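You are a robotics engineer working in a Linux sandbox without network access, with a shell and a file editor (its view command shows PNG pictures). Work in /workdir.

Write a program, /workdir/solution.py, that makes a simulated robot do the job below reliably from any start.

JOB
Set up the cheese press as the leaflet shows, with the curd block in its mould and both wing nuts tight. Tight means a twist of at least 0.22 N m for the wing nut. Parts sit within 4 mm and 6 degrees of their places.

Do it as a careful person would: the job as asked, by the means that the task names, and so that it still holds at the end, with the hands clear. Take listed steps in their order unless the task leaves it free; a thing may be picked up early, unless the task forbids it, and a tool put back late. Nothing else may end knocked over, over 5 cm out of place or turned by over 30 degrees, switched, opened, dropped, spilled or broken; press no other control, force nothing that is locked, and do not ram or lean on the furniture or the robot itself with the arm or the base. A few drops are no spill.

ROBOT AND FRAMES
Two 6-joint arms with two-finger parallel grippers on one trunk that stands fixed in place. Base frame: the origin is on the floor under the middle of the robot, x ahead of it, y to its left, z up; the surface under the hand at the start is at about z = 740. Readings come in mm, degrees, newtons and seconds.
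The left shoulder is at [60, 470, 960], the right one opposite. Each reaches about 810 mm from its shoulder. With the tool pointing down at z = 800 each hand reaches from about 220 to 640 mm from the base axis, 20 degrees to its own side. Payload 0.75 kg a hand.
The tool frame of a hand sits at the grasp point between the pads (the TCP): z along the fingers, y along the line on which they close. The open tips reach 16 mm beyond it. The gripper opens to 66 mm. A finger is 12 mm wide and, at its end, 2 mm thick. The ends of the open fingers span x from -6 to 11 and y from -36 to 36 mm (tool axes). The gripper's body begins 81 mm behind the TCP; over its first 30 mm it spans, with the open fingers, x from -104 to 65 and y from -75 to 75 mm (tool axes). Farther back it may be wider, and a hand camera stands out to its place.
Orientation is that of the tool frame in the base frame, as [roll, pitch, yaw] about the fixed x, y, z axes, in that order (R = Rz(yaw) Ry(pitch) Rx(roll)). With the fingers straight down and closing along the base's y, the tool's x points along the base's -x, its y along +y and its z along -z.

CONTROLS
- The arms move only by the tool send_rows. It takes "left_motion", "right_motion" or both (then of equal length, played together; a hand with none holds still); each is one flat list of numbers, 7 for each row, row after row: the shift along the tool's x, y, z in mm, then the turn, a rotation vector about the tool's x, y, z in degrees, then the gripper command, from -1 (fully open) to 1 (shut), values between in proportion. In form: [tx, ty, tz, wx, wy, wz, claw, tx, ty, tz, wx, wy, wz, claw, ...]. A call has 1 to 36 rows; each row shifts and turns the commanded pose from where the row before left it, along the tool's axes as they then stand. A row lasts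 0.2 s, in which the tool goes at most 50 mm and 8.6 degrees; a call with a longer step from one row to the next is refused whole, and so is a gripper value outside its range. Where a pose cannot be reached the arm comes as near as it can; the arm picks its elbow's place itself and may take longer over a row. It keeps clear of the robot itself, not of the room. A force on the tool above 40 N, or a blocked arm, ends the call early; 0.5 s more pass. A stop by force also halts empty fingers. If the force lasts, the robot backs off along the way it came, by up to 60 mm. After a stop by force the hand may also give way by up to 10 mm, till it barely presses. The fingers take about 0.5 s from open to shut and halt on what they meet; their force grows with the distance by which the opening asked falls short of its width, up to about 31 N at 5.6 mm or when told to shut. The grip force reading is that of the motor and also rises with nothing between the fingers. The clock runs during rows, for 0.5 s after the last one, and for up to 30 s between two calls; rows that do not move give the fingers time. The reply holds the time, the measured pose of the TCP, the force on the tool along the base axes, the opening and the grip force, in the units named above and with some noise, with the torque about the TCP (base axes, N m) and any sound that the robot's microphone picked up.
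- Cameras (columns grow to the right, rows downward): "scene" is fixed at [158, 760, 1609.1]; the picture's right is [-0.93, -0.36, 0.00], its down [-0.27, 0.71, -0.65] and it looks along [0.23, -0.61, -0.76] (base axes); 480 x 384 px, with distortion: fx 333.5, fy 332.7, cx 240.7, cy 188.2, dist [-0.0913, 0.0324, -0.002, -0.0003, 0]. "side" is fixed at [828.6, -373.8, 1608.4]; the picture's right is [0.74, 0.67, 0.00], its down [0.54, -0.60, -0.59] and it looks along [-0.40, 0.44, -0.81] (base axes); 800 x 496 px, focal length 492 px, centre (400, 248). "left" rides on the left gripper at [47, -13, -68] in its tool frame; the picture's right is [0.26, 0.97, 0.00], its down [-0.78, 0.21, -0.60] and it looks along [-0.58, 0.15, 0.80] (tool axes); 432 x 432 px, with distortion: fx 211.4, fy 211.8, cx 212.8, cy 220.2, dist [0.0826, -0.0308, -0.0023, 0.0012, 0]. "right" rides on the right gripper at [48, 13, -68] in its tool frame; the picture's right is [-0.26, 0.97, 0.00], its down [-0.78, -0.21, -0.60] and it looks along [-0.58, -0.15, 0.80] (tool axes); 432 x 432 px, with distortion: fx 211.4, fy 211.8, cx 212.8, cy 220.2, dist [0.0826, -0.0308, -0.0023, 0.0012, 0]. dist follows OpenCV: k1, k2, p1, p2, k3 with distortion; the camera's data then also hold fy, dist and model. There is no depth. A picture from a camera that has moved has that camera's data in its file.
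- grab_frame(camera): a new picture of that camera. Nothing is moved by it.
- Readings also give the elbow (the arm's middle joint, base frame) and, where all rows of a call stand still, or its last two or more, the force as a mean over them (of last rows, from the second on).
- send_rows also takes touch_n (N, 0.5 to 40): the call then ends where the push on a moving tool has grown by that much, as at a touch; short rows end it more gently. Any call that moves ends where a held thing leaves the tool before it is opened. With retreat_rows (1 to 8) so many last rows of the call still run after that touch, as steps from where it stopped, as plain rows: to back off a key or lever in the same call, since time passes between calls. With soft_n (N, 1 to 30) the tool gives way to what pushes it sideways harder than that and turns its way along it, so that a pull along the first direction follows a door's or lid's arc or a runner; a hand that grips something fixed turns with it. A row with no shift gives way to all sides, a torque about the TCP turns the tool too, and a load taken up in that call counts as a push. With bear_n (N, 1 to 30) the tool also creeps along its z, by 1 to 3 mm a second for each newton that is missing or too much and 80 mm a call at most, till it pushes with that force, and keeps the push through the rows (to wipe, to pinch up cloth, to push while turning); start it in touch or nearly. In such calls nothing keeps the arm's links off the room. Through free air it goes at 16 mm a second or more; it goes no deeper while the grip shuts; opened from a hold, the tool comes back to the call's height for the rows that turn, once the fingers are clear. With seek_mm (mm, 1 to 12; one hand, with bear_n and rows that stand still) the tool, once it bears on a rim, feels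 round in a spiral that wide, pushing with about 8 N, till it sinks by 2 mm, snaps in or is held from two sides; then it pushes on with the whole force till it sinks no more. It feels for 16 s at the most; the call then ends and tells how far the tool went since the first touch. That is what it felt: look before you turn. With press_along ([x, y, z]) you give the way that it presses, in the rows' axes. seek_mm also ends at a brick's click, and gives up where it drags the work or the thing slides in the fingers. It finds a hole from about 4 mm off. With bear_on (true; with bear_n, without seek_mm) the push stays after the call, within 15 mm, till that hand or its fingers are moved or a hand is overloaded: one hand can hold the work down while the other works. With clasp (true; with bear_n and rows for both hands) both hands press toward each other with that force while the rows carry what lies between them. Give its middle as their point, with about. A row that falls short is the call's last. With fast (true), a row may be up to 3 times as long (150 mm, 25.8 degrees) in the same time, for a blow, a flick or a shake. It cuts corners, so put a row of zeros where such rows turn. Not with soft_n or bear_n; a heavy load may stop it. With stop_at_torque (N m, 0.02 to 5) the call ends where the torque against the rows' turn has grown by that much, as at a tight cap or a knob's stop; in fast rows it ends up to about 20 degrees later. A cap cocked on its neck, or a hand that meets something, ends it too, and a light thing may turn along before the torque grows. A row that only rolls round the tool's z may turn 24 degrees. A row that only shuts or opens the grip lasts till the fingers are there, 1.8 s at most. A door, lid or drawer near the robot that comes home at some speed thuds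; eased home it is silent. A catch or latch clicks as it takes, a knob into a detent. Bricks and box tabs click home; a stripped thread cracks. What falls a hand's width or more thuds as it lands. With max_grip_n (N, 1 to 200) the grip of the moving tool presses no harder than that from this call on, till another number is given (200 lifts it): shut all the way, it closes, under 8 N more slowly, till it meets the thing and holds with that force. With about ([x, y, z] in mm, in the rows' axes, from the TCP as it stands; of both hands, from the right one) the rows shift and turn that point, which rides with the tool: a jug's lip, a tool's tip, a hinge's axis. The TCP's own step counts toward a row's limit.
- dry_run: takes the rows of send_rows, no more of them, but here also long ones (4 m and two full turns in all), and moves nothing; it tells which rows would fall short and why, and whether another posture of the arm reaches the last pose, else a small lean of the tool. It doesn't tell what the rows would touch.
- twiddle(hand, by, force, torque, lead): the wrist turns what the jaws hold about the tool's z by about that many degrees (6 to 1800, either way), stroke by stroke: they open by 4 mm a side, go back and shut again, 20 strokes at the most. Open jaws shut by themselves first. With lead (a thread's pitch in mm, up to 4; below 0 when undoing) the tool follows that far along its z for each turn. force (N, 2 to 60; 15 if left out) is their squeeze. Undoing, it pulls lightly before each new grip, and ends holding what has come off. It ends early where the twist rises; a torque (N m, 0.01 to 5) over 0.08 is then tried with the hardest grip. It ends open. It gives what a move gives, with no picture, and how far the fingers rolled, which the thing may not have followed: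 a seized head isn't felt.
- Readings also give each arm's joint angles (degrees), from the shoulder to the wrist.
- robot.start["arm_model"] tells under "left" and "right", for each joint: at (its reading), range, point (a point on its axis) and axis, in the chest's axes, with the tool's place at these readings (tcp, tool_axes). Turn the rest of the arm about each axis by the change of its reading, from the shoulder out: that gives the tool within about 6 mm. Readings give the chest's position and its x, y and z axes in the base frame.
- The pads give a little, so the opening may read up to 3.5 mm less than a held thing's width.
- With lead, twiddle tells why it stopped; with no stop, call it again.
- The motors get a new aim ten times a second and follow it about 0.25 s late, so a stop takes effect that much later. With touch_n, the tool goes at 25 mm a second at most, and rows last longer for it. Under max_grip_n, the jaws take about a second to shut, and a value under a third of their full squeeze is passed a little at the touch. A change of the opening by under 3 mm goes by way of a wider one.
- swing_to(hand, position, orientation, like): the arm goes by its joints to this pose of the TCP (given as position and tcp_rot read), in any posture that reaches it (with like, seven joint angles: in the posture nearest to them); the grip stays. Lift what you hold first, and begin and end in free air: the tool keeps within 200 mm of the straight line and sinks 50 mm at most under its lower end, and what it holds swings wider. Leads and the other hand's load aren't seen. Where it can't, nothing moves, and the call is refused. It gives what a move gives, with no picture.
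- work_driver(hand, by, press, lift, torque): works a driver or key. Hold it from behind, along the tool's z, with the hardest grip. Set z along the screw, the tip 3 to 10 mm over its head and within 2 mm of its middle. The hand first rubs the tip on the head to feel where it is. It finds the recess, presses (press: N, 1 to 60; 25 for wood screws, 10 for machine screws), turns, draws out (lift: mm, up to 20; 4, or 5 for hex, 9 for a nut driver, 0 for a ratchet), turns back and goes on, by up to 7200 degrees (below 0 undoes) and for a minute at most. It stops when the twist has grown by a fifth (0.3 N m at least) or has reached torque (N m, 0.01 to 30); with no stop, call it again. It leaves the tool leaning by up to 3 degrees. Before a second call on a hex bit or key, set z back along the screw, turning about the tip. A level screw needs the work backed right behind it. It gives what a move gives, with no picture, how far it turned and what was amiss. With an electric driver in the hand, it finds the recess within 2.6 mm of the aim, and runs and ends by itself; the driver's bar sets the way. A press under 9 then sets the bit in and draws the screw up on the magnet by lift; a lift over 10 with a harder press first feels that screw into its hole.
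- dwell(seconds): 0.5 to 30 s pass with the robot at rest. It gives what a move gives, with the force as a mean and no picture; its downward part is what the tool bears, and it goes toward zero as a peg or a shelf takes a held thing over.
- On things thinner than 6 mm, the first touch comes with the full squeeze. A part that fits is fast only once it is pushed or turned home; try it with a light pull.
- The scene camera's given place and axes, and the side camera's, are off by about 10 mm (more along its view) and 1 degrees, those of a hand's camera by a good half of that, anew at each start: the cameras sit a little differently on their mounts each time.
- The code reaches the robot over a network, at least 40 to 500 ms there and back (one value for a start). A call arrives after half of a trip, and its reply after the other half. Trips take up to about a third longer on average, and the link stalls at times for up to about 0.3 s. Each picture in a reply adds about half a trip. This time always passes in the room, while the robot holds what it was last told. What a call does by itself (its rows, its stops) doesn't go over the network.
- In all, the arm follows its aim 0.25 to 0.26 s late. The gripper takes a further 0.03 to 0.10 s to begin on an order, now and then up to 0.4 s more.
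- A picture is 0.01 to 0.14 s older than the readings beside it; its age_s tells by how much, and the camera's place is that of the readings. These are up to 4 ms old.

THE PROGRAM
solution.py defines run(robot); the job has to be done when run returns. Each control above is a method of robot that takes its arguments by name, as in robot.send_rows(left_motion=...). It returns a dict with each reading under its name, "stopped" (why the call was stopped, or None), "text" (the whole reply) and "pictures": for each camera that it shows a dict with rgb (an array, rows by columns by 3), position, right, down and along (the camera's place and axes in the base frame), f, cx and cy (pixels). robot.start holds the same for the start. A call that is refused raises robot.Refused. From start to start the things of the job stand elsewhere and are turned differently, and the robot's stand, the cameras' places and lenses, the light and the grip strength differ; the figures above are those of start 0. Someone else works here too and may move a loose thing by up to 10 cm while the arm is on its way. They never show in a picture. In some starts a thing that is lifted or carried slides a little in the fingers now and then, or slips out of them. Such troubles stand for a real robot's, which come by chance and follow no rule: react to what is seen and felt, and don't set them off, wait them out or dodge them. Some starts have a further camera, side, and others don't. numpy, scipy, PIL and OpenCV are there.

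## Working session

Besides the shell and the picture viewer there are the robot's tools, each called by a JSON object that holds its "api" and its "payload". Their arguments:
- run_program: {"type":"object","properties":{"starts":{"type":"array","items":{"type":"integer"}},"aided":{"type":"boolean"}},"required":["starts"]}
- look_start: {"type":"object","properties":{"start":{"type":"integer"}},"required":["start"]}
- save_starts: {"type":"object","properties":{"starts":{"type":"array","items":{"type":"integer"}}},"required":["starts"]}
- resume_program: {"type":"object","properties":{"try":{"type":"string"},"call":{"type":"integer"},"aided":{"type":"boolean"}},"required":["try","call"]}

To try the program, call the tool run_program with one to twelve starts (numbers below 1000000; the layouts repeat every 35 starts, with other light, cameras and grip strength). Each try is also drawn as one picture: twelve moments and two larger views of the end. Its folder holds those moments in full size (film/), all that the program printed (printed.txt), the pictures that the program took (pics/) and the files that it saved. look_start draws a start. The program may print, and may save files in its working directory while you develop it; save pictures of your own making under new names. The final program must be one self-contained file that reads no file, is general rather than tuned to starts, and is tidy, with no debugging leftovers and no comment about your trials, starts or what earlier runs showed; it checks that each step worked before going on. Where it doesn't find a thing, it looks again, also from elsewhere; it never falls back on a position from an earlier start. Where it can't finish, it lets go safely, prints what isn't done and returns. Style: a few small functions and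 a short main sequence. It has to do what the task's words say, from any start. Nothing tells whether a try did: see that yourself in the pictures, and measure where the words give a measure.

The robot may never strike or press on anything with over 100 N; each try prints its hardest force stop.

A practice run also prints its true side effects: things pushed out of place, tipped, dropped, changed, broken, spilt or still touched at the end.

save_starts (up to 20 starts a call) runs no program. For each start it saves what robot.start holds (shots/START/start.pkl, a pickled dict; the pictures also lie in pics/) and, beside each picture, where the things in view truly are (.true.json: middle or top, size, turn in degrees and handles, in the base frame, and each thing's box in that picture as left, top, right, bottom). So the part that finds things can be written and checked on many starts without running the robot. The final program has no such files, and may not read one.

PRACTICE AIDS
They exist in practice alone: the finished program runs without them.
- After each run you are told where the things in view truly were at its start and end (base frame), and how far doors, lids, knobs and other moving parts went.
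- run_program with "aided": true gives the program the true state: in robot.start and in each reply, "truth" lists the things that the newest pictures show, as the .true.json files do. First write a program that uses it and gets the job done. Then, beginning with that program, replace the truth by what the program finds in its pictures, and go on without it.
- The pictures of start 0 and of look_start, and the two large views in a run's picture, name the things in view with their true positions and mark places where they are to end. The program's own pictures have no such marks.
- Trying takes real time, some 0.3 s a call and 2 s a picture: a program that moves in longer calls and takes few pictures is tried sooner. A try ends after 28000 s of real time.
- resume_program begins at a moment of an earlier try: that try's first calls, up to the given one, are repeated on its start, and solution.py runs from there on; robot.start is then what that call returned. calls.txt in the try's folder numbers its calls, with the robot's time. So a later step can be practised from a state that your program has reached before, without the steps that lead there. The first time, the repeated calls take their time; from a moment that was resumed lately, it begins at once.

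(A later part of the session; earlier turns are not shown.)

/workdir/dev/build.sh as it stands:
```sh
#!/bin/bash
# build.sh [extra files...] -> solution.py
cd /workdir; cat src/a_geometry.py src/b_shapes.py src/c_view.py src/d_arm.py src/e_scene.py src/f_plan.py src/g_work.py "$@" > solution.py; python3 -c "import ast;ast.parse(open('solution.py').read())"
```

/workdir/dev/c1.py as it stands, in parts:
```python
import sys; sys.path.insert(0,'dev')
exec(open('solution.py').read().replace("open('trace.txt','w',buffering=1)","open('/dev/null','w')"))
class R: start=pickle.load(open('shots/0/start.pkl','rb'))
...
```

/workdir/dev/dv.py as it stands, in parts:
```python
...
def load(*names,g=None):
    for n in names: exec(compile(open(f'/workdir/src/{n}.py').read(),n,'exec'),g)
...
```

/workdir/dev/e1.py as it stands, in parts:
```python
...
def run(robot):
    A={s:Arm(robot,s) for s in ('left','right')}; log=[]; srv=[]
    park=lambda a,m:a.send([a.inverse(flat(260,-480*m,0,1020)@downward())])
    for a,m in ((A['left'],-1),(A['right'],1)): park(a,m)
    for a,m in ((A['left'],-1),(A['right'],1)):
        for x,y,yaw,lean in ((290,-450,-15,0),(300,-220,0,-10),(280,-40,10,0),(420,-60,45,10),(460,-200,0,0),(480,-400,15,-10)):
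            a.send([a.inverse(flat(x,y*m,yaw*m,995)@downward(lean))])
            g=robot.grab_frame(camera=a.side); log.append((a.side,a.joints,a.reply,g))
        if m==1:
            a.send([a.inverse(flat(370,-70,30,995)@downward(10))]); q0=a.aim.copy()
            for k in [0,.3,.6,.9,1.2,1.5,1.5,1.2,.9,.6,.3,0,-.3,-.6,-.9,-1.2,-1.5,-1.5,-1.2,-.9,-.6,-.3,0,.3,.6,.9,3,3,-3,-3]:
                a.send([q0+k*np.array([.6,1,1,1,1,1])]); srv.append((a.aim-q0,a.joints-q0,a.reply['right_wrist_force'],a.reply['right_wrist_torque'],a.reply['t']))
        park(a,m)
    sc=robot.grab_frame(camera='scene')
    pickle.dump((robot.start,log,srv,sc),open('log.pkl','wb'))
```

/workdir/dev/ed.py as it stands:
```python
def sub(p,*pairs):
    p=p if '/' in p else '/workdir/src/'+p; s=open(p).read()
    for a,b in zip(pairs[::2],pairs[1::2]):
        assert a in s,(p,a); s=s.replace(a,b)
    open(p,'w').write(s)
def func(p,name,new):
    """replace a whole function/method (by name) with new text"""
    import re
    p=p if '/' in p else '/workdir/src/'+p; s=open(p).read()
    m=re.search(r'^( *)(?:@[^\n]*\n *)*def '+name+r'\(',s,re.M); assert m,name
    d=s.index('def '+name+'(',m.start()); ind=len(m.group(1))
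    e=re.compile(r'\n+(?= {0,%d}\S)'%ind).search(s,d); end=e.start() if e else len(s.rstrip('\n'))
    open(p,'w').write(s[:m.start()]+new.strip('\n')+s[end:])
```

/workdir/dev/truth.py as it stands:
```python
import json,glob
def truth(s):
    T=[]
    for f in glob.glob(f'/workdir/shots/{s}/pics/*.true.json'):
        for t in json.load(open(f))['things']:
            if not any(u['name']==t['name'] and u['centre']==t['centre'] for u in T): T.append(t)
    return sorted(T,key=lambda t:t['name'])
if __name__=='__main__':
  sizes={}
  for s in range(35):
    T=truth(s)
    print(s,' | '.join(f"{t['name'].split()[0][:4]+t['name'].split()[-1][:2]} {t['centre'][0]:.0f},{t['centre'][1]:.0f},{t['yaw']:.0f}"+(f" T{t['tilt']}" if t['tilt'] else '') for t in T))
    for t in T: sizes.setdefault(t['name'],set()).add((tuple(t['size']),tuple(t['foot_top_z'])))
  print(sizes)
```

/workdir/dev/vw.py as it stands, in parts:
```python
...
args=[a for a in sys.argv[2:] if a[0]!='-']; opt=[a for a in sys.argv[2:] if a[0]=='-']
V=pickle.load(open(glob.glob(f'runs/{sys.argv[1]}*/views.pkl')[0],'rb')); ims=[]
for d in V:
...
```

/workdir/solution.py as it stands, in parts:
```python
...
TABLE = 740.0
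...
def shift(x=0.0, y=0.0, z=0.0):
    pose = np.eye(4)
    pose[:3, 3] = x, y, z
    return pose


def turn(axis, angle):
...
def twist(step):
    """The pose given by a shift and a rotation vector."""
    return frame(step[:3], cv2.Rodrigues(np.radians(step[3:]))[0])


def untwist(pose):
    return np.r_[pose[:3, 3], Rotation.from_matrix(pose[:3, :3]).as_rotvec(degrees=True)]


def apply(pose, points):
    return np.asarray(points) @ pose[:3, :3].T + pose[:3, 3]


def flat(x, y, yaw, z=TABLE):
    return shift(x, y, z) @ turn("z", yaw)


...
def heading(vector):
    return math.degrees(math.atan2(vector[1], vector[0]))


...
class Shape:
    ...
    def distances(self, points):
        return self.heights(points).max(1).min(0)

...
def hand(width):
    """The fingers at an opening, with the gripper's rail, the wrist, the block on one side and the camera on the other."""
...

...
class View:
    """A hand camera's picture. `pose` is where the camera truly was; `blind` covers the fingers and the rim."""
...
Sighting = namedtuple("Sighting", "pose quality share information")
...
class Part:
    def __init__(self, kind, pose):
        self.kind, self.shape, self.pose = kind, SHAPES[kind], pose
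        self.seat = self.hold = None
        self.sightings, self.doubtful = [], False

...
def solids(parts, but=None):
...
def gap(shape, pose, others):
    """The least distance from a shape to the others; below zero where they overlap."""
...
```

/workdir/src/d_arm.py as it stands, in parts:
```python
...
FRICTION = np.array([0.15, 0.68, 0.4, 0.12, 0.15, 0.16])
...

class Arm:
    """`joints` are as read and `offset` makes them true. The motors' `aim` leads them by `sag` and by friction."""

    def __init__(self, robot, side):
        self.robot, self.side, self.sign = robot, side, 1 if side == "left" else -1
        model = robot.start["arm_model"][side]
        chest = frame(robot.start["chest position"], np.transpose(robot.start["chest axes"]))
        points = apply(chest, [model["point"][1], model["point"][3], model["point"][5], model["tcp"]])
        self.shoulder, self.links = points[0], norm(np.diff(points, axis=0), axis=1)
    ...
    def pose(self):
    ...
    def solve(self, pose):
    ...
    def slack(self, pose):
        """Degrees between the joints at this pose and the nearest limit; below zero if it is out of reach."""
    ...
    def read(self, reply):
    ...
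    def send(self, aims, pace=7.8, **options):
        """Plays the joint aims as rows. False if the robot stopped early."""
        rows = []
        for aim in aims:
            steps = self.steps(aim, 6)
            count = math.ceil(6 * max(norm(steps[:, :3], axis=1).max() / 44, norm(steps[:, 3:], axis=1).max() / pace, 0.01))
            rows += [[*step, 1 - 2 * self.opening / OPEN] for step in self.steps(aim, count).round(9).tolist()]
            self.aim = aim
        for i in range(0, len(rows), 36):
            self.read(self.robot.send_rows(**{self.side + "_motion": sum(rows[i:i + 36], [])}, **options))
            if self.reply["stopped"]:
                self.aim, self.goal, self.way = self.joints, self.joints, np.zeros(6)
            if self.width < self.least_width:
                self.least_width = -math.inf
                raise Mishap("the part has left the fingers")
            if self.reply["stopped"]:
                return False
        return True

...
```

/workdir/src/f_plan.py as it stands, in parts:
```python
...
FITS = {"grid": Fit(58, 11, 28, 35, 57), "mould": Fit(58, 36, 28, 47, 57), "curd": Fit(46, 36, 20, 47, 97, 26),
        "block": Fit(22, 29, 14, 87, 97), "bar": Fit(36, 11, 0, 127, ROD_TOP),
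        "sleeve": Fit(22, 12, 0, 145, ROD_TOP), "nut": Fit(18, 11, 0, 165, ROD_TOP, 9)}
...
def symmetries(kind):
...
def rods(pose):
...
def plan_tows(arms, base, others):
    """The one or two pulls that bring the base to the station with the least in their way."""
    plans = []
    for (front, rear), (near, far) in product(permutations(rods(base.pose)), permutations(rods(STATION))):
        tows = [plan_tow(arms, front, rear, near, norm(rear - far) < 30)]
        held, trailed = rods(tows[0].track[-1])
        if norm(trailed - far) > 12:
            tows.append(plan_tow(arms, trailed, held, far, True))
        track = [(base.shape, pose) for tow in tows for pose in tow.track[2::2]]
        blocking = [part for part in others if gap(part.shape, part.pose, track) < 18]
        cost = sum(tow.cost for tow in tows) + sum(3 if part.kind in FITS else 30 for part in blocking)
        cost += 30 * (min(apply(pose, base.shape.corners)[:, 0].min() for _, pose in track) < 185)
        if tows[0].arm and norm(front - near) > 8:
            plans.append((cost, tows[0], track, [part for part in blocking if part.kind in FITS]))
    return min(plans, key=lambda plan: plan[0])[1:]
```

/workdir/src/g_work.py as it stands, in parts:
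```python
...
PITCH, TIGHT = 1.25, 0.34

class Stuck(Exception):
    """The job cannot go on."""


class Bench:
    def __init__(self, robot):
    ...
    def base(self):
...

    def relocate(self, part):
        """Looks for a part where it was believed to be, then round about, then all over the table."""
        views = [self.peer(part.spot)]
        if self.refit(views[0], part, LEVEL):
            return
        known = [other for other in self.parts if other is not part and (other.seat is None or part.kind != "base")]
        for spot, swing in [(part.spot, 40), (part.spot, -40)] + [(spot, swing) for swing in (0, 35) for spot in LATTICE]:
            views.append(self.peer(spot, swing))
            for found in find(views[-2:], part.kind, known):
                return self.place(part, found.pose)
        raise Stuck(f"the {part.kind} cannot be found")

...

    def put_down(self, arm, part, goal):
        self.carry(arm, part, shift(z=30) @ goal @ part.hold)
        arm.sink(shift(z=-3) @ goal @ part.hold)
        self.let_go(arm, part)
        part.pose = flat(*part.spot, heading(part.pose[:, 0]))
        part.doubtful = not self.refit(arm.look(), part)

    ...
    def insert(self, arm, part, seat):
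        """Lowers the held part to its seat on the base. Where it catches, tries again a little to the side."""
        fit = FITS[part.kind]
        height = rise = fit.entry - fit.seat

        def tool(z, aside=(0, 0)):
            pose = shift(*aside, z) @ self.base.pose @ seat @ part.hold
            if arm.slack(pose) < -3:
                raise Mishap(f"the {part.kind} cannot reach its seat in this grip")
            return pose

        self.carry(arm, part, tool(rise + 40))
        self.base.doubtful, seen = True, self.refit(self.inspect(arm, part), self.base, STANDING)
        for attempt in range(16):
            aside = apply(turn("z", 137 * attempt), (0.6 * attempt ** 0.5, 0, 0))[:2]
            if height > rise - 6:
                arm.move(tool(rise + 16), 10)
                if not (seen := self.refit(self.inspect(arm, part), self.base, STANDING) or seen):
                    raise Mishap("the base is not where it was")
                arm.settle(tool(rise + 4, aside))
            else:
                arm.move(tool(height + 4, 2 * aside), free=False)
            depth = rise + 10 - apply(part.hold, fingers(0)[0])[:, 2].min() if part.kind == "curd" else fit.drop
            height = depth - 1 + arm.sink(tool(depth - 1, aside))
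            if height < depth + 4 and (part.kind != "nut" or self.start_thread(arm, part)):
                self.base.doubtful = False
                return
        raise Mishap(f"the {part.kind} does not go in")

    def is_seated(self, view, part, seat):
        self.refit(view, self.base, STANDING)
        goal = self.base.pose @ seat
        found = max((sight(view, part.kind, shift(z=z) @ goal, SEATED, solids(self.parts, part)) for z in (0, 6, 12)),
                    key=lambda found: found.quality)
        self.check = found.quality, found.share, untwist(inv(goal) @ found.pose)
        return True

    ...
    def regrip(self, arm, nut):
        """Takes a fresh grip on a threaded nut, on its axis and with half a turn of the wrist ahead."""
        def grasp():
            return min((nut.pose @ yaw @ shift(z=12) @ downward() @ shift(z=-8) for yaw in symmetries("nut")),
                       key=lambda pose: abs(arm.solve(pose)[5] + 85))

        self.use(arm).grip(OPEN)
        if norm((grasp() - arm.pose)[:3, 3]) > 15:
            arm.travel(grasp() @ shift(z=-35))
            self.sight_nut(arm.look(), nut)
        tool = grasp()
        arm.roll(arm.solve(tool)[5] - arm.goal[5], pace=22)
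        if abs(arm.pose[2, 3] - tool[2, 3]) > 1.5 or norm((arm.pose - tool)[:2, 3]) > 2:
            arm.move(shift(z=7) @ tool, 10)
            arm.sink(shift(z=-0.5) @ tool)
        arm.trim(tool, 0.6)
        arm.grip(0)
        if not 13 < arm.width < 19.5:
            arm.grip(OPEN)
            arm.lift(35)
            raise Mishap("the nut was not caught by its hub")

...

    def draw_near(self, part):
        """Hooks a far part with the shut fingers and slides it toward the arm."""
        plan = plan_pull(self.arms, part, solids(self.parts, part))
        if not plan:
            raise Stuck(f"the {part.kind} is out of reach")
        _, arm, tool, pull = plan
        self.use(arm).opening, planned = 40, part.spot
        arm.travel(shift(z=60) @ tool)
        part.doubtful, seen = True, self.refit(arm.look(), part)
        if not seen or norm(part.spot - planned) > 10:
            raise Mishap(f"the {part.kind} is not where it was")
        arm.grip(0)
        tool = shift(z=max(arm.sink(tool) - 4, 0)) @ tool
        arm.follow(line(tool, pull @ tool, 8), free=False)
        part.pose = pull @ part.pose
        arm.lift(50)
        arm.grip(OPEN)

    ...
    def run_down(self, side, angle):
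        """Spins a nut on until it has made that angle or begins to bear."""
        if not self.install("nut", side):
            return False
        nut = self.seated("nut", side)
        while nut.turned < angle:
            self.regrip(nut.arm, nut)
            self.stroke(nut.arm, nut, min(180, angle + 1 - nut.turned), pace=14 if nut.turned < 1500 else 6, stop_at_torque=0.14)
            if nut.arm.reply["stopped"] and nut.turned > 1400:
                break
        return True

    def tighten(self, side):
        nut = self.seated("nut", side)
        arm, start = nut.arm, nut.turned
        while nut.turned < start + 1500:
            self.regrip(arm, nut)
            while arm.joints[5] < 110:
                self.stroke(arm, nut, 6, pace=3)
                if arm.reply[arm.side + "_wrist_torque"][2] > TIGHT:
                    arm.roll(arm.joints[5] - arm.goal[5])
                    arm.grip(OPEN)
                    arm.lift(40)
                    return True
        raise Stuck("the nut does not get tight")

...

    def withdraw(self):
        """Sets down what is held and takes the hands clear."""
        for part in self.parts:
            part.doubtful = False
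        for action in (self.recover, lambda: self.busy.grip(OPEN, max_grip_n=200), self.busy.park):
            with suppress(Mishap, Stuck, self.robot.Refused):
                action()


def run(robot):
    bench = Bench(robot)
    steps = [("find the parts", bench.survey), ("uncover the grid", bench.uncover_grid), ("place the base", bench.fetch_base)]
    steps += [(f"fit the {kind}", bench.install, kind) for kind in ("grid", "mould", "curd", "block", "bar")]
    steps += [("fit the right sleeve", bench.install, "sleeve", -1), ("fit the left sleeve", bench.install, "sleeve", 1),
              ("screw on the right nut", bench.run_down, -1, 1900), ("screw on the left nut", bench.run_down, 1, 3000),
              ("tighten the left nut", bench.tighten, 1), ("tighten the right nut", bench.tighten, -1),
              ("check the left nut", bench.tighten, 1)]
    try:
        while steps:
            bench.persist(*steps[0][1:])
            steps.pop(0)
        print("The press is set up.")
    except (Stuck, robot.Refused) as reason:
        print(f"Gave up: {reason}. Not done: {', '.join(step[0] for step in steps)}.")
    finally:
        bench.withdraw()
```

```bash
cd /workdir && cat > /tmp/p.py <<'EOF'
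import sys; sys.path.insert(0,'dev')
from ed import *
sub('g_work.py','[5] + 85))','[5] + 80))','min(180, angle + 1 - nut.turned)','min(180, 170 - nut.arm.joints[5], angle + 5 - nut.turned)',
'except (Stuck, robot.Refused) as reason:','except Exception as reason:','suppress(Mishap, Stuck, self.robot.Refused)','suppress(Exception)',
'''class Stuck(Exception):
    """The job cannot go on."""


''','')
sub('d_arm.py','class Arm:','''class Stuck(Exception):
    """The job cannot go on."""


class Arm:''')
sub('f_plan.py','''    return min(plans, key=lambda plan: plan[0])[1:]''','''    if not plans:
        raise Stuck("the base is out of reach")
    return min(plans, key=lambda plan: plan[0])[1:]''')
EOF
python3 /tmp/p.py
cat > dev/x_common.py <<'EOF'

# ---- dev helpers
import pickle,os,time,functools,traceback
np.set_printoptions(suppress=True,linewidth=200,precision=1)
def desc(T): return '(%.0f,%.0f,%.0f|%.0f t%.0f)'%(*T[:3,3],heading(T[:,0]),np.degrees(np.arccos(min(1,abs(T[2,2])))))
def vec(v): return '['+' '.join('%.1f'%x for x in v)+']'
_log=open('trace.txt','w',buffering=1); _d=[0]; _calls=[0]; _pics=[]
def log(*a): print('%4d'%_calls[0],' '*_d[0],*a,file=_log)
def fmt(x):
    if isinstance(x,Part): return x.kind+desc(x.pose)
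    if isinstance(x,Arm): return x.side[0].upper()
    if isinstance(x,Carry): return f'{x.arm.side[0].upper()}{np.degrees(np.arccos(min(1,-x.hold[2,2]))):.0f} c{x.cost:.1f} ->'+desc(x.goal)
    if isinstance(x,Tow): return f'{x.arm.side[0].upper()} c{x.cost:.1f} ->'+desc(x.track[-1])
    if isinstance(x,np.ndarray): return desc(x) if x.shape==(4,4) else vec(x)
    if isinstance(x,(View,list,tuple,dict)): return ''
    return getattr(x,'__name__',None) or str(x)
def traced(cls,name,quiet=False):
    f=getattr(cls,name)
    @functools.wraps(f)
    def g(self,*a,**k):
        if name=='persist': save(self,'state_%d.pkl'%_calls[0])
        log(name,*[fmt(x) for x in a if not quiet]); _d[0]+=1
        try: r=f(self,*a,**k)
        except Exception as e:
            if not hasattr(e,'seen'): e.seen=1; log('!!',type(e).__name__,str(e)[:150],'' if isinstance(e,(Mishap,Stuck)) else traceback.format_exc())
            raise
        finally: _d[0]-=1
        if r is False: log(name,'FAILED')
        if name=='relocate': log(' at',fmt(a[0]))
        if name=='survey': log(*[fmt(p) for p in self.parts],*[vec(a.offset) for a in self.arms])
        return r
    setattr(cls,name,g)
for n in ('persist','survey','relocate','pick','tow','draw_near','withdraw','stand_up'):
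    if hasattr(Bench,n): traced(Bench,n)
for n in ('put_down','insert','start_thread','regrip'): traced(Bench,n,True)
def _wrap(cls,name,after):
    f=getattr(cls,name)
    def g(self,*a,**k):
        r=f(self,*a,**k); after(self,r,*a,**k); return r
    setattr(cls,name,g)
def _read(self,r,reply):
    if reply is not self.robot.start: _calls[0]+=1
    if reply['stopped']: log('STOP',self.side,reply['stopped'][:110])
_wrap(Arm,'read',_read)
def _look(self,v): _calls[0]+=1; v.n=_calls[0]; v.items=[]; _pics.append(v)
_wrap(Arm,'look',_look)
def spy(name,label):
    f=getattr(Bench,name)
    def g(self,view,part,*a,**k):
        p=part.pose; q=[]; global sight; s0=sight
        def s1(*a,**k): r=s0(*a,**k); q.append((a[1],r)); return r
        sight=s1
        try: r=f(self,view,part,*a,**k)
        finally:
            sight=s0; b=max((s for k,s in q if k==part.kind),key=lambda s:s.quality)
            if name=='is_seated': p=self.base.pose@a[0]
            log(label,part.kind,vec(untwist(inv(p)@b.pose)),'q%.2f sh%.2f'%(b.quality,b.share)); view.items.append((part.kind,b.pose))
        if r is False: log('MISS')
        return r
    setattr(Bench,name,g)
spy('refit','see'); spy('is_seated','CHECK'); spy('sight_nut','NUT')
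_inspect=Bench.inspect
def inspect(self,arm,part):
    h=part.hold; q=[]; f0=View.fit
    def f1(*a,**k): r=f0(*a,**k); q.append(r); return r
    View.fit=f1
    try: return _inspect(self,arm,part)
    finally:
        View.fit=f0; log('held',vec(untwist(h@inv(part.hold))),'w',arm.width,'q%.2f'%max([s.quality for s in q if s.pose is part.pose]+[0])); _pics[-1].items.append((part.kind,part.pose))
Bench.inspect=inspect
def F(a): return vec(a.reply[a.side+'_wrist_force'])
def _trim(self,r,pose,tolerance):
    if tolerance<.55 or norm((self.pose-pose)[:2,3])>tolerance: log('trimmed',vec(self.pose[:3,3]-pose[:3,3]))
_wrap(Arm,'trim',_trim)
_wrap(Arm,'sink',lambda self,r,pose: log('sunk',vec(self.pose[:3,3]-pose[:3,3]),'F',F(self)))
_wrap(Bench,'stroke',lambda self,r,a,nut,*b,**k: log('roll %.0f'%nut.turned,'j6 %.1f'%a.joints[5],vec(a.pose[:3,3]),'F',F(a),'M',a.reply[a.side+'_wrist_torque'][2],'lag %.2f'%(a.aim-a.joints)[5],'w',a.width))
def dump():
    pickle.dump([dict(n=v.n,rgb=v.rgb,f=v.focal[0],fy=v.focal[1],cx=v.centre[0],cy=v.centre[1],dist=v.dist,pose=v.pose,blind=v.blind>.1,items=v.items,side=v.arm.side,joints=v.joints) for v in _pics if hasattr(v,'rgb')],open('views.pkl','wb'))
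def save(b,name):
    pickle.dump(([{k:v for k,v in vars(a).items() if k not in('robot','reply')} for a in b.arms],[{k:(b.arms.index(v) if k=='arm' else v) for k,v in vars(p).items() if k not in('shape','sightings')} for p in b.parts],b.arms.index(b.busy)),open(name,'wb'))
def restore(robot,name):
    A,P,i=pickle.load(open(name,'rb')); b=Bench.__new__(Bench); b.robot=robot; b.arms=[]; b.parts=[]
    for d in A: a=Arm.__new__(Arm); vars(a).update(d); a.robot=robot; a.read(robot.start); b.arms.append(a)
    for d in P:
        q=Part(d['kind'],d['pose']); vars(q).update(d); b.parts.append(q)
        if 'arm' in d: q.arm=b.arms[d['arm']]
    b.busy=b.arms[i]; return b
_run=run
def run(robot):
    try: _run(robot)
    finally: log('cpu %.0f'%time.process_time()); dump()
EOF
cat > dev/mock1.py <<'EOF'
# ideal-robot smoke test of the whole logic on true layouts: mock1.py 0 1 2
import sys,os; os.environ['OMP_NUM_THREADS']='1'; sys.path.insert(0,'/workdir/dev')
from truth import truth as _T
os.makedirs('/tmp/mock%s'%sys.argv[1],exist_ok=True); os.chdir('/tmp/mock%s'%sys.argv[1])
exec(open('/workdir/solution.py').read().split('# ---- dev helpers')[0])
NAMES={'cheese mould':'mould','cross bar':'bar','curd block':'curd','curd board':'board','drain grid':'grid','press base':'base','press block':'block','spacer sleeve':'sleeve','wing nut':'nut'}
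FRICTION*=0; find_mount=lambda p,n,w:n; calibrate=lambda *a:None
class V:
    def fit(s,shape,start,spread): return Sighting(W.held[0].pose,1,1,None)
def look(a): v=V(); v.arm,v.joints=a,a.joints; return v
Arm.look=look; View=V
def sight(view,kind,pose,spread,others,prior=None):
    t=min((p for p in W.parts if p.kind==kind),key=lambda p:norm(p.pose[:3,3]-pose[:3,3]))
    return Sighting(min((t.pose@y for y in symmetries(kind)),key=lambda x:norm(x-pose)),float(norm(t.pose[:3,3]-pose[:3,3])<15),1,None)
def find(views,kind,known,count=1,spread=None):
    return [Part(kind,p.pose) for p in W.parts if p.kind==kind and not any(k.kind==kind and norm(k.spot-p.spot)<10 for k in known)][:count]
exec('# ---- dev helpers'+open('/workdir/dev/x_common.py').read().split('# ---- dev helpers')[1])
class World:
    class Refused(Exception): pass
    def __init__(s,n):
        s.start=pickle.load(open(f'/workdir/shots/{n}/start.pkl','rb')); s.r={k:v for k,v in s.start.items() if k not in('pictures',)}
        s.parts=[Part(NAMES[t['name']],flat(*t['centre'][:2],t['yaw']+90*(t['name']=='curd board'),t['centre'][2]-20 if t['name']=='curd block' else TABLE)) for t in _T(n) if t['name'] in NAMES]
        s.base=[p for p in s.parts if p.kind=='base'][0]; s.A={h:Arm(s,h) for h in('left','right')}; s.cmd={h:a.pose for h,a in s.A.items()}; s.held=None; s.rows=0; s.hits={}
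    def send_rows(s,left_motion=None,right_motion=None,**k):
        h='left' if left_motion else 'right'; R=np.reshape(left_motion or right_motion,(-1,7)); assert len(R)<=36; a=s.A[h]; r=s.r=dict(s.r,stopped=None); s.rows+=len(R)+2.5; M=0.03
        for row in R:
            assert norm(row[:3])<=50 and abs(row[6])<=1 and norm(row[3:6])<=(24 if not row[:5].any() else 8.6),row
            old=s.cmd[h]; T=s.cmd[h]=old@twist(row[:6]); op=(1-row[6])*33; w=op; pad=apply(T,(3,0,8)); dyaw=(heading(old[:,1])-heading(T[:,1])+180)%360-180
            if a.slack(T)<-6: s.hits['limit '+vec(a.solve(T)//10*10)]=_calls[0]
            if op<1 and not s.held and r[h+'_grip_width']>1:
                for p in s.parts:
                    if p.kind!='board' and p.shape.distances(apply(inv(p.pose)@T,[(3,y,z) for y in range(-30,31,2) for z in(4,8,12)])).min()<0: s.held=(p,inv(T)@p.pose,h)
            if s.held and s.held[2]==h:
                p,rel,_=s.held; w=8 if p is s.base else FITS[p.kind].width-1
                if op>1:
                    s.held=None; w=op
                    if p is not s.base and not hasattr(p,'turned'): p.pose=flat(*p.spot,heading(p.pose[:,0]),TABLE+(FITS[p.kind].seat if norm(p.spot-s.base.spot)<(92 if p.kind in('nut','sleeve') else 5) and p.pose[2,3]>770 else 0))
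                elif p is s.base:
                    rear=max(rods(p.pose),key=lambda x:norm(x-pad[:2])); spot=pad[:2]; rear=spot+(rear-spot)*176/norm(rear-spot); p.pose=flat(*(spot+rear)/2,heading(spot-rear))
                elif hasattr(p,'turned'):
                    p.turned+=dyaw; p.pose=p.pose@shift(z=-dyaw*PITCH/360)@turn('z',-dyaw); T=T.copy(); T[:3,3]=(p.pose@inv(rel))[:3,3]; M+=max(p.turned-2000,0)*.01
                    if M>k.get('stop_at_torque',9): r['stopped']='torque'; s.cmd[h]=T; break
                else:
                    p.pose=T@rel
                    if p.kind=='nut' and 905<p.pose[2,3]<911 and min(norm(rods(s.base.pose)-p.spot,axis=1))<2: p.turned=0
                    g=min((gap(p.shape,p.pose,solids([o])),o.kind) for o in s.parts if o is not p)
                    if g[0]<-2 and not(norm(p.spot-s.base.spot)<6 or min(norm(rods(s.base.pose)-p.spot,axis=1))<6): s.hits[p.kind+' hits '+g[1]]=_calls[0]
            elif op<1 and T[2,3]<775:
                p=min((p for p in s.parts if p.kind in FITS),key=lambda p:gap(hand(0),T,solids([p]))); p.pose=shift(*(T-old)[:2,3])@p.pose
            if T[2,3]<960 and op>1 or s.held:
                g=min((gap(hand(round(w)),T,solids([o])),o.kind) for o in s.parts if not s.held or o is not s.held[0])
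                if g[0]<-2: s.hits['hand hits '+g[1]]=_calls[0]
        r.update({h+'_position':T[:3,3],h+'_tcp_rot':Rotation.from_matrix(T[:3,:3]).as_euler('xyz',degrees=True),h+'_grip_width':w,h+'_wrist_torque':[0,0,M]}); return r
for n in sys.argv[1:]:
    W=World(n); _calls[0]=0; _log=open(f'/tmp/mock_{n}.txt','w',buffering=1); t=time.time(); print(n,end=' '); _run(W)
    tr=open(f'/tmp/mock_{n}.txt').read(); print('   calls',_calls[0],'sim %.0f cpu %.0f'%(W.rows*.2,time.time()-t),'picks',tr.count(' pick '),'tows',tr.count(' tow '),'pulls',tr.count(' draw_near '),W.hits,flush=True)
EOF
dev/build.sh && python3 dev/mock1.py 0 2>&1 | tail -20; grep -A12 '!!' /tmp/mock_0.txt | head -40
```

```text
0 Trying again: the sleeve has shifted in the fingers.
Trying again: the sleeve has shifted in the fingers.
Trying again: the sleeve has shifted in the fingers.
Trying again: the sleeve has shifted in the fingers.
Trying again: the sleeve has shifted in the fingers.
Trying again: the sleeve has shifted in the fingers.
Trying again: the sleeve has shifted in the fingers.
Trying again: the sleeve has shifted in the fingers.
Trying again: the sleeve has shifted in the fingers.
Trying again: the sleeve has shifted in the fingers.
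Trying again: the sleeve has shifted in the fingers.
Trying again: the sleeve has shifted in the fingers.
Trying again: the sleeve has shifted in the fingers.
Trying again: the sleeve has shifted in the fingers.
Trying again: the sleeve has shifted in the fingers.
Trying again: the sleeve has shifted in the fingers.
Gave up: it went wrong too often. Not done: fit the left sleeve, screw on the right nut, screw on the left nut, tighten the left nut, tighten the right nut, check the left nut.
   calls 599 sim 759 cpu 28 picks 24 tows 2 pulls 0 {}
 271    !! Mishap the sleeve has shifted in the fingers 
 272   put_down
 279    sunk [-0.0 0.0 0.6] F [0.0 0.0 -0.3]
 282    see sleeve [-0.0 0.0 0.0 0.0 0.0 0.0] q1.00 sh1.00
 282   pick sleeve(270,140,740|122 t0) L0 c0.2 ->(284,19,885|-52 t0)
 284    see sleeve [-0.0 0.0 0.0 0.0 0.0 0.0] q1.00 sh1.00
 288    sunk [-0.0 0.0 0.3] F [0.0 0.0 -0.3]
 290   insert
 292    held [0.0 0.0 -0.0 0.0 -0.0 -30.0] w 21 q1.00
 292    !! Mishap the sleeve has shifted in the fingers 
 293   put_down
 300    sunk [-0.0 0.0 0.6] F [0.0 0.0 -0.3]
 303    see sleeve [0.0 0.0 0.0 0.0 0.0 0.0] q1.00 sh1.00
 303   pick sleeve(270,140,740|-58 t0) L0 c0.2 ->(284,19,885|-52 t0)
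 305    see sleeve [0.0 -0.0 0.0 0.0 0.0 0.0] q1.00 sh1.00
 309    sunk [-0.0 0.0 0.3] F [0.0 0.0 -0.3]
 311   insert
 313    held [-0.0 -0.0 0.0 -0.0 0.0 -30.0] w 21 q1.00
 313    !! Mishap the sleeve has shifted in the fingers 
 314   put_down
 321    sunk [-0.0 0.0 0.6] F [0.0 0.0 -0.3]
 324    see sleeve [-0.0 0.0 0.0 0.0 0.0 0.0] q1.00 sh1.00
 324   pick sleeve(270,140,740|-58 t0) L0 c0.2 ->(284,19,885|-52 t0)
 326    see sleeve [-0.0 0.0 0.0 0.0 0.0 0.0] q1.00 sh1.00
 330    sunk [0.0 0.0 0.3] F [0.0 0.0 -0.3]
 332   insert
 334    held [-0.0 -0.0 0.0 -0.0 0.0 -30.0] w 21 q1.00
 334    !! Mishap the sleeve has shifted in the fingers 
 335   put_down
 342    sunk [-0.0 0.0 0.6] F [0.0 0.0 -0.3]
 345    see sleeve [0.0 0.0 0.0 0.0 0.0 -0.0] q1.00 sh1.00
 345   pick sleeve(270,140,740|-58 t0) L0 c0.2 ->(284,19,885|-52 t0)
 347    see sleeve [0.0 -0.0 0.0 0.0 0.0 0.0] q1.00 sh1.00
 351    sunk [0.0 0.0 0.3] F [0.0 0.0 -0.3]
 353   insert
 355    held [-0.0 -0.0 0.0 -0.0 0.0 -30.0] w 21 q1.00
 355    !! Mishap the sleeve has shifted in the fingers 
 356   put_down
 363    sunk [0.0 0.0 0.6] F [0.0 0.0 -0.3]
 366    see sleeve [-0.0 0.0 0.0 0.0 0.0 0.0] q1.00 sh1.00
```

```bash
cd /workdir && sed -i 's/return Sighting(W.held\[0\].pose,1,1,None)/return Sighting(min((W.held[0].pose@y for y in symmetries(W.held[0].kind)),key=lambda x:norm(x-start)),1,1,None)/' dev/mock1.py && (timeout 570 python3 dev/mock1.py $(seq 0 2 34) > /tmp/m0.txt 2>&1 & timeout 570 python3 dev/mock1.py $(seq 1 2 34) > /tmp/m1.txt 2>&1; wait); cat /tmp/m0.txt /tmp/m1.txt | uniq -c | sed 's/The press is set up/ok/; s/Not done.*//' | cut -c6-200 | paste -sd' ' | sed 's/ 1 \([0-9]\+ [oTG]\)/\n\1/g' | tr -s ' '
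```

```text
0 Trying again: the arm was held up. 15 Trying again: the arm was held up. 1 Gave up: it went wrong too often. 1 calls 375 sim 580 cpu 15 picks 26 tows 2 pulls 0 {} 
2 Trying again: the arm was held up. 15 Trying again: the arm was held up. 1 Gave up: it went wrong too often. 1 calls 369 sim 544 cpu 20 picks 26 tows 2 pulls 0 {} 
4 Gave up: [ -0. 0. -0. -0. 0. -20. -1.]. 1 calls 435 sim 614 cpu 11 picks 10 tows 2 pulls 1 {'limit [60.0 -30.0 0.0 0.0 110.0 -90.0]': 433, 'limit [70.0 -30.0 0.0 0.0 110.0 -90.0]': 433, 'limit [70.0 -30.0 0.0 0.0 110.0 -80.0]': 433 
6 Gave up: [ 0. -0. 0. -0. -0. -20. -1.]. 1 calls 433 sim 617 cpu 14 picks 11 tows 2 pulls 0 {'limit [60.0 -30.0 0.0 0.0 110.0 -120.0]': 431, 'limit [70.0 -30.0 0.0 0.0 110.0 -110.0]': 431, 'limit [80.0 -30.0 0.0 0.0 110.0 -100.0]': 
8 Gave up: [ 0. -0. 0. 0. 0. -20. -1.]. 1 calls 417 sim 584 cpu 11 picks 10 tows 2 pulls 0 {'limit [60.0 -30.0 0.0 -10.0 110.0 -90.0]': 415, 'limit [70.0 -30.0 0.0 -10.0 110.0 -90.0]': 415, 'limit [70.0 -30.0 0.0 -10.0 110.0 -80.0] 
10 Gave up: the bar is out of reach. 1 calls 186 sim 220 cpu 5 picks 5 tows 2 pulls 1 {} 
12 Gave up: [ -0. 0. 0. -0. -0. -20. -1.]. 1 calls 472 sim 658 cpu 14 picks 12 tows 2 pulls 1 {'limit [-10.0 -30.0 10.0 -10.0 130.0 -10.0]': 201, 'limit [60.0 -30.0 0.0 0.0 110.0 -90.0]': 470, 'limit [70.0 -30.0 0.0 0.0 110.0 -90.0]': 
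14 Gave up: [ -0. 0. 0. 0. -0. -20. -1.]. 1 calls 437 sim 629 cpu 13 picks 11 tows 2 pulls 0 {'limit [60.0 -30.0 0.0 -10.0 110.0 -90.0]': 435, 'limit [70.0 -30.0 0.0 -10.0 110.0 -90.0]': 435, 'limit [70.0 -30.0 0.0 -10.0 110.0 -80.0] 
16 Trying again: the arm was held up. 15 Trying again: the arm was held up. 1 Gave up: it went wrong too often. 1 calls 450 sim 661 cpu 18 picks 29 tows 2 pulls 1 {'curd hits grid': 33, 'hand hits mould': 195, 'limit [-40.0 -30.0 10.0 -10.0 130.0 -10.0]': 197} 
18 Gave up: the block is out of reach. 1 calls 188 sim 232 cpu 5 picks 4 tows 2 pulls 2 {} 
20 Trying again: the arm was held up. 15 Trying again: the arm was held up. 1 Gave up: it went wrong too often. 1 calls 410 sim 598 cpu 15 picks 28 tows 2 pulls 0 {} 
22 Trying again: the arm was held up. 15 Trying again: the arm was held up. 1 Gave up: it went wrong too often. 1 calls 372 sim 562 cpu 12 picks 26 tows 2 pulls 0 {'limit [0.0 -30.0 10.0 0.0 130.0 0.0]': 45, 'curd hits board': 166} 
24 Gave up: [ -0. -0. -0. 0. 0. -20. -1.]. 1 calls 471 sim 663 cpu 18 picks 13 tows 2 pulls 0 {'limit [60.0 -30.0 0.0 -10.0 110.0 -90.0]': 469, 'limit [70.0 -30.0 0.0 -10.0 110.0 -90.0]': 469, 'limit [70.0 -30.0 0.0 0.0 110.0 -90.0]': 
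26 Gave up: the nut is out of reach. 1 calls 392 sim 516 cpu 16 picks 11 tows 2 pulls 2 {'curd hits board': 145} 
28 Gave up: [ 0. 0. -0. -0. 0. -20. -1.]. 1 calls 451 sim 640 cpu 18 picks 12 tows 2 pulls 0 {'limit [60.0 -30.0 0.0 0.0 110.0 -90.0]': 449, 'limit [70.0 -30.0 0.0 0.0 110.0 -90.0]': 449, 'limit [70.0 -30.0 0.0 0.0 110.0 -80.0]': 449 
30 Trying again: the arm was held up. 15 Trying again: the arm was held up. 1 Gave up: it went wrong too often. 1 calls 371 sim 560 cpu 23 picks 25 tows 2 pulls 1 {'curd hits board': 145, 'bar hits nut': 210} 
32 Gave up: [ -0. 0. -0. -0. -0. -20. -1.]. 1 calls 418 sim 601 cpu 13 picks 10 tows 2 pulls 0 {'limit [60.0 -30.0 0.0 0.0 110.0 -90.0]': 416, 'limit [70.0 -30.0 0.0 0.0 110.0 -90.0]': 416, 'limit [70.0 -30.0 0.0 0.0 110.0 -80.0]': 416 
34 Gave up: [ 0. -0. 0. 0. -0. -20. -1.]. 1 calls 472 sim 660 cpu 17 picks 13 tows 2 pulls 0 {'limit [60.0 -30.0 0.0 -10.0 110.0 -90.0]': 470, 'limit [70.0 -30.0 0.0 -10.0 110.0 -90.0]': 470, 'limit [70.0 -30.0 0.0 -10.0 110.0 -80.0] 
1 Gave up: [ 0. 0. -0. -0. 0. -20. -1.]. 1 calls 451 sim 619 cpu 14 picks 12 tows 2 pulls 0 {'curd hits board': 183, 'limit [60.0 -30.0 0.0 0.0 110.0 -90.0]': 449, 'limit [70.0 -30.0 0.0 0.0 110.0 -90.0]': 449, 'limit [70.0 -30.0 0. 
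3 Gave up: it went wrong too often. 1 calls 442 sim 484 cpu 18 picks 20 tows 2 pulls 0 {} 
5 Trying again: the arm was held up. 15 Trying again: the arm was held up. 1 Gave up: it went wrong too often. 1 calls 413 sim 622 cpu 21 picks 28 tows 2 pulls 0 {} 
7 Trying again: the arm was held up. 15 Trying again: the arm was held up. 1 Gave up: it went wrong too often. 1 calls 447 sim 628 cpu 23 picks 28 tows 2 pulls 2 {'curd hits grid': 33} 
9 Gave up: [ -0. 0. -0. -0. -0. -20. -1.]. 1 calls 439 sim 627 cpu 13 picks 11 tows 2 pulls 0 {'limit [60.0 -30.0 0.0 0.0 110.0 -90.0]': 437, 'limit [70.0 -30.0 0.0 0.0 110.0 -90.0]': 437, 'limit [70.0 -30.0 0.0 0.0 110.0 -80.0]': 437 
11 Gave up: [ 0. -0. 0. 0. 0. -20. -1.]. 1 calls 417 sim 603 cpu 12 picks 10 tows 2 pulls 0 {'limit [60.0 -30.0 0.0 -10.0 110.0 -90.0]': 415, 'limit [70.0 -30.0 0.0 -10.0 110.0 -90.0]': 415, 'limit [70.0 -30.0 0.0 -10.0 110.0 -80.0] 
13 Gave up: [ -0. 0. -0. -0. 0. -20. -1.]. 1 calls 476 sim 708 cpu 17 picks 13 tows 2 pulls 0 {'hand hits nut': 392, 'limit [60.0 -30.0 0.0 0.0 110.0 -90.0]': 474, 'limit [70.0 -30.0 0.0 0.0 110.0 -90.0]': 474, 'limit [70.0 -30.0 0.0 
15 Gave up: [ 0. -0. -0. -0. -0. -20. -1.]. 1 calls 435 sim 619 cpu 15 picks 11 tows 2 pulls 0 {'limit [60.0 -30.0 0.0 0.0 110.0 -90.0]': 433, 'limit [70.0 -30.0 0.0 0.0 110.0 -90.0]': 433, 'limit [70.0 -30.0 0.0 0.0 110.0 -80.0]': 433 
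17 Gave up: [ 0. -0. 0. 0. 0. -20. -1.]. 1 calls 493 sim 678 cpu 14 picks 13 tows 2 pulls 1 {'curd hits grid': 33, 'limit [60.0 -40.0 40.0 -10.0 80.0 -180.0]': 491, 'limit [60.0 -30.0 0.0 -10.0 110.0 -80.0]': 491, 'limit [70.0 -30.0 
19 Gave up: the bar is out of reach. 1 calls 225 sim 271 cpu 7 picks 7 tows 2 pulls 1 {} 
21 Trying again: the arm was held up. 15 Trying again: the arm was held up. 1 Gave up: it went wrong too often. 1 calls 392 sim 600 cpu 15 picks 27 tows 2 pulls 0 {} 
23 Gave up: it went wrong too often. 1 calls 359 sim 378 cpu 11 picks 17 tows 1 pulls 0 {'limit [-20.0 -30.0 10.0 0.0 130.0 0.0]': 87} 
25 Gave up: [ -0. 0. -0. -0. 0. -20. -1.]. 1 calls 434 sim 604 cpu 12 picks 11 tows 2 pulls 0 {'limit [60.0 -30.0 0.0 0.0 110.0 -90.0]': 432, 'limit [70.0 -30.0 0.0 0.0 110.0 -90.0]': 432, 'limit [70.0 -30.0 0.0 0.0 110.0 -80.0]': 432 
27 Gave up: [ -0. 0. -0. 0. 0. -20. -1.]. 1 calls 477 sim 679 cpu 16 picks 12 tows 2 pulls 1 {'bar hits nut': 231, 'limit [60.0 -30.0 0.0 -10.0 110.0 -90.0]': 475, 'limit [70.0 -30.0 0.0 -10.0 110.0 -90.0]': 475, 'limit [70.0 -30.0 0 
29 Gave up: the nut is out of reach. 1 calls 379 sim 507 cpu 13 picks 10 tows 2 pulls 2 {} 
31 Gave up: [ 0. -0. 0. 0. -0. -20. -1.]. 1 calls 473 sim 654 cpu 17 picks 12 tows 2 pulls 1 {'limit [60.0 -30.0 0.0 -10.0 110.0 -90.0]': 471, 'limit [70.0 -30.0 0.0 -10.0 110.0 -90.0]': 471, 'limit [70.0 -30.0 0.0 -10.0 110.0 -80.0] 
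33 Gave up: [ 0. -0. 0. 0. 0. -20. -1.]. 1 calls 434 sim 606 cpu 15 picks 10 tows 2 pulls 1 {'limit [60.0 -30.0 0.0 -10.0 110.0 -90.0]': 432, 'limit [70.0 -30.0 0.0 -10.0 110.0 -90.0]': 432, 'limit [70.0 -30.0 0.0 -10.0 110.0 -80.0]
```

```bash
cd /workdir && sed -i 's/\.round(9)/.round(6)/' src/d_arm.py && dev/build.sh && f(){ grep -E 'persist|pick|tow|draw|!!|reloc' /tmp/mock_$1.txt | tail -n $2 | head -n $3 | cut -c1-120; echo; }; f 0 12 4; f 3 8 5; f 23 8 5; f 10 6 5; f 18 6 5; f 26 6 5; f 29 6 5;  f 19 6 5
```

```text
 368   pick nut(390,200,740|-39 t0) L0 c0.4 ->(284,19,905|68 t0)
 369    !! Mishap the arm was held up 
 369   pick nut(390,200,740|-39 t0) L0 c0.4 ->(284,19,905|68 t0)
 370    !! Mishap the arm was held up 

 332   pick grid(300,260,740|-41 t0) L0 c0.0 ->(300,260,740|-41 t0)
 350   pick grid(300,260,740|-41 t0) L0 c0.0 ->(300,260,740|-41 t0)
 368   pick grid(300,260,740|-41 t0) L0 c0.0 ->(300,260,740|-41 t0)
 386   pick grid(300,260,740|-41 t0) L0 c0.0 ->(300,260,740|-41 t0)
 404   pick grid(300,260,740|-41 t0) L0 c0.0 ->(300,260,740|-41 t0)

 249   pick grid(480,380,740|-12 t0) L0 c0.0 ->(480,380,740|-12 t0)
 267   pick grid(480,380,740|-12 t0) L0 c0.0 ->(480,380,740|-12 t0)
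 285   pick grid(480,380,740|-12 t0) L0 c0.0 ->(480,380,740|-12 t0)
 303   pick grid(480,380,740|-12 t0) L0 c0.0 ->(480,380,740|-12 t0)
 321   pick grid(480,380,740|-12 t0) L0 c0.0 ->(480,380,740|-12 t0)

 162  persist install block
 162   pick block(330,-310,740|31 t0) R0 c0.5 ->(339,-50,827|128 t0)
 184  persist install bar
 184   draw_near bar(611,55,740|56 t0)
 184    !! Stuck the bar is out of reach 

 163  persist install curd
 163   pick curd(480,320,740|-20 t0) L10 c0.5 ->(339,-51,787|-52 t0)
 186  persist install block
 186   draw_near block(642,-100,740|-71 t0)
 186    !! Stuck the block is out of reach 

 301   pick nut(270,140,740|26 t0) L20 c7.4 ->(240,-130,740|-118 t0)
 319   pick nut(240,-130,740|-118 t0) R0 c7.7 ->(393,-114,905|160 t0)
 390  persist run_down 1 3000
 390   draw_near nut(687,108,740|110 t0)
 390    !! Stuck the nut is out of reach 

 306  persist run_down -1 1900
 306   pick nut(506,-236,740|-17 t0) R0 c0.5 ->(393,-114,905|-170 t0)
 377  persist run_down 1 3000
 377   draw_near nut(686,-107,740|112 t0)
 377    !! Stuck the nut is out of reach 

 202  persist install block
 202   pick block(390,470,740|0 t0) L0 c0.3 ->(338,-46,827|-51 t0)
 223  persist install bar
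 223   draw_near bar(720,-172,740|-43 t0)
 223    !! Stuck the bar is out of reach 
```

```bash
cd /workdir && cat > dev/c2.py <<'EOF'
import sys; sys.path.insert(0,'dev')
exec(open('solution.py').read().split('# ---- dev helpers')[0]); np.set_printoptions(suppress=True,precision=1,linewidth=200)
for n in (0,26):
    class R: start=pickle.load(open(f'shots/{n}/start.pkl','rb')) if (pickle:=__import__('pickle')) else 0
    a=Arm(R,'left'); m=R.start['arm_model']['left']; print(m['at'],m['range'],a.joints,a.links,a.shoulder)
EOF
python3 dev/c2.py; grep -E 'tow|see base|at base' /tmp/mock_3.txt | tail -3;  grep -E 'tow|see base| at base' /tmp/mock_23.txt | tail -3
```

```text
[49.85, 4.87, 0.0, 78.13, 0.15, 97.84, 49.66] [[-175.0, 175.0], [-104.0, 70.0], [0.0, 0.0], [2.0, 178.0], [-175.0, 175.0], [-105.0, 126.0], [-175.0, 175.0]] [-49.8 -73.9  67.   -0.1  97.7 -49.7] [305.9 300.  199.7] [ 60.1 470.  960.1]
[51.87, 16.01, 0.0, 77.62, 0.19, 87.4, 51.61] [[-175.0, 175.0], [-104.0, 70.0], [0.0, 0.0], [2.0, 178.0], [-175.0, 175.0], [-105.0, 126.0], [-175.0, 175.0]] [-51.9 -62.8  66.4  -0.1  87.4 -51.7] [305.8 300.  199.7] [ 60.  469.9 959.8]
 129    see base [0.0 -0.0 0.0 0.0 0.0 0.0] q1.00 sh1.00
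 151    see base [0.5 -1.9 0.0 0.0 0.0 1.0] q1.00 sh1.00
 151    at base(337,-46,740|130 t0)
  46    see base [0.0 0.0 0.0 0.0 0.0 0.0] q1.00 sh1.00
  68    see base [-0.7 2.0 0.0 0.0 0.0 0.8] q1.00 sh1.00
  68    at base(343,-42,740|-55 t0)
```

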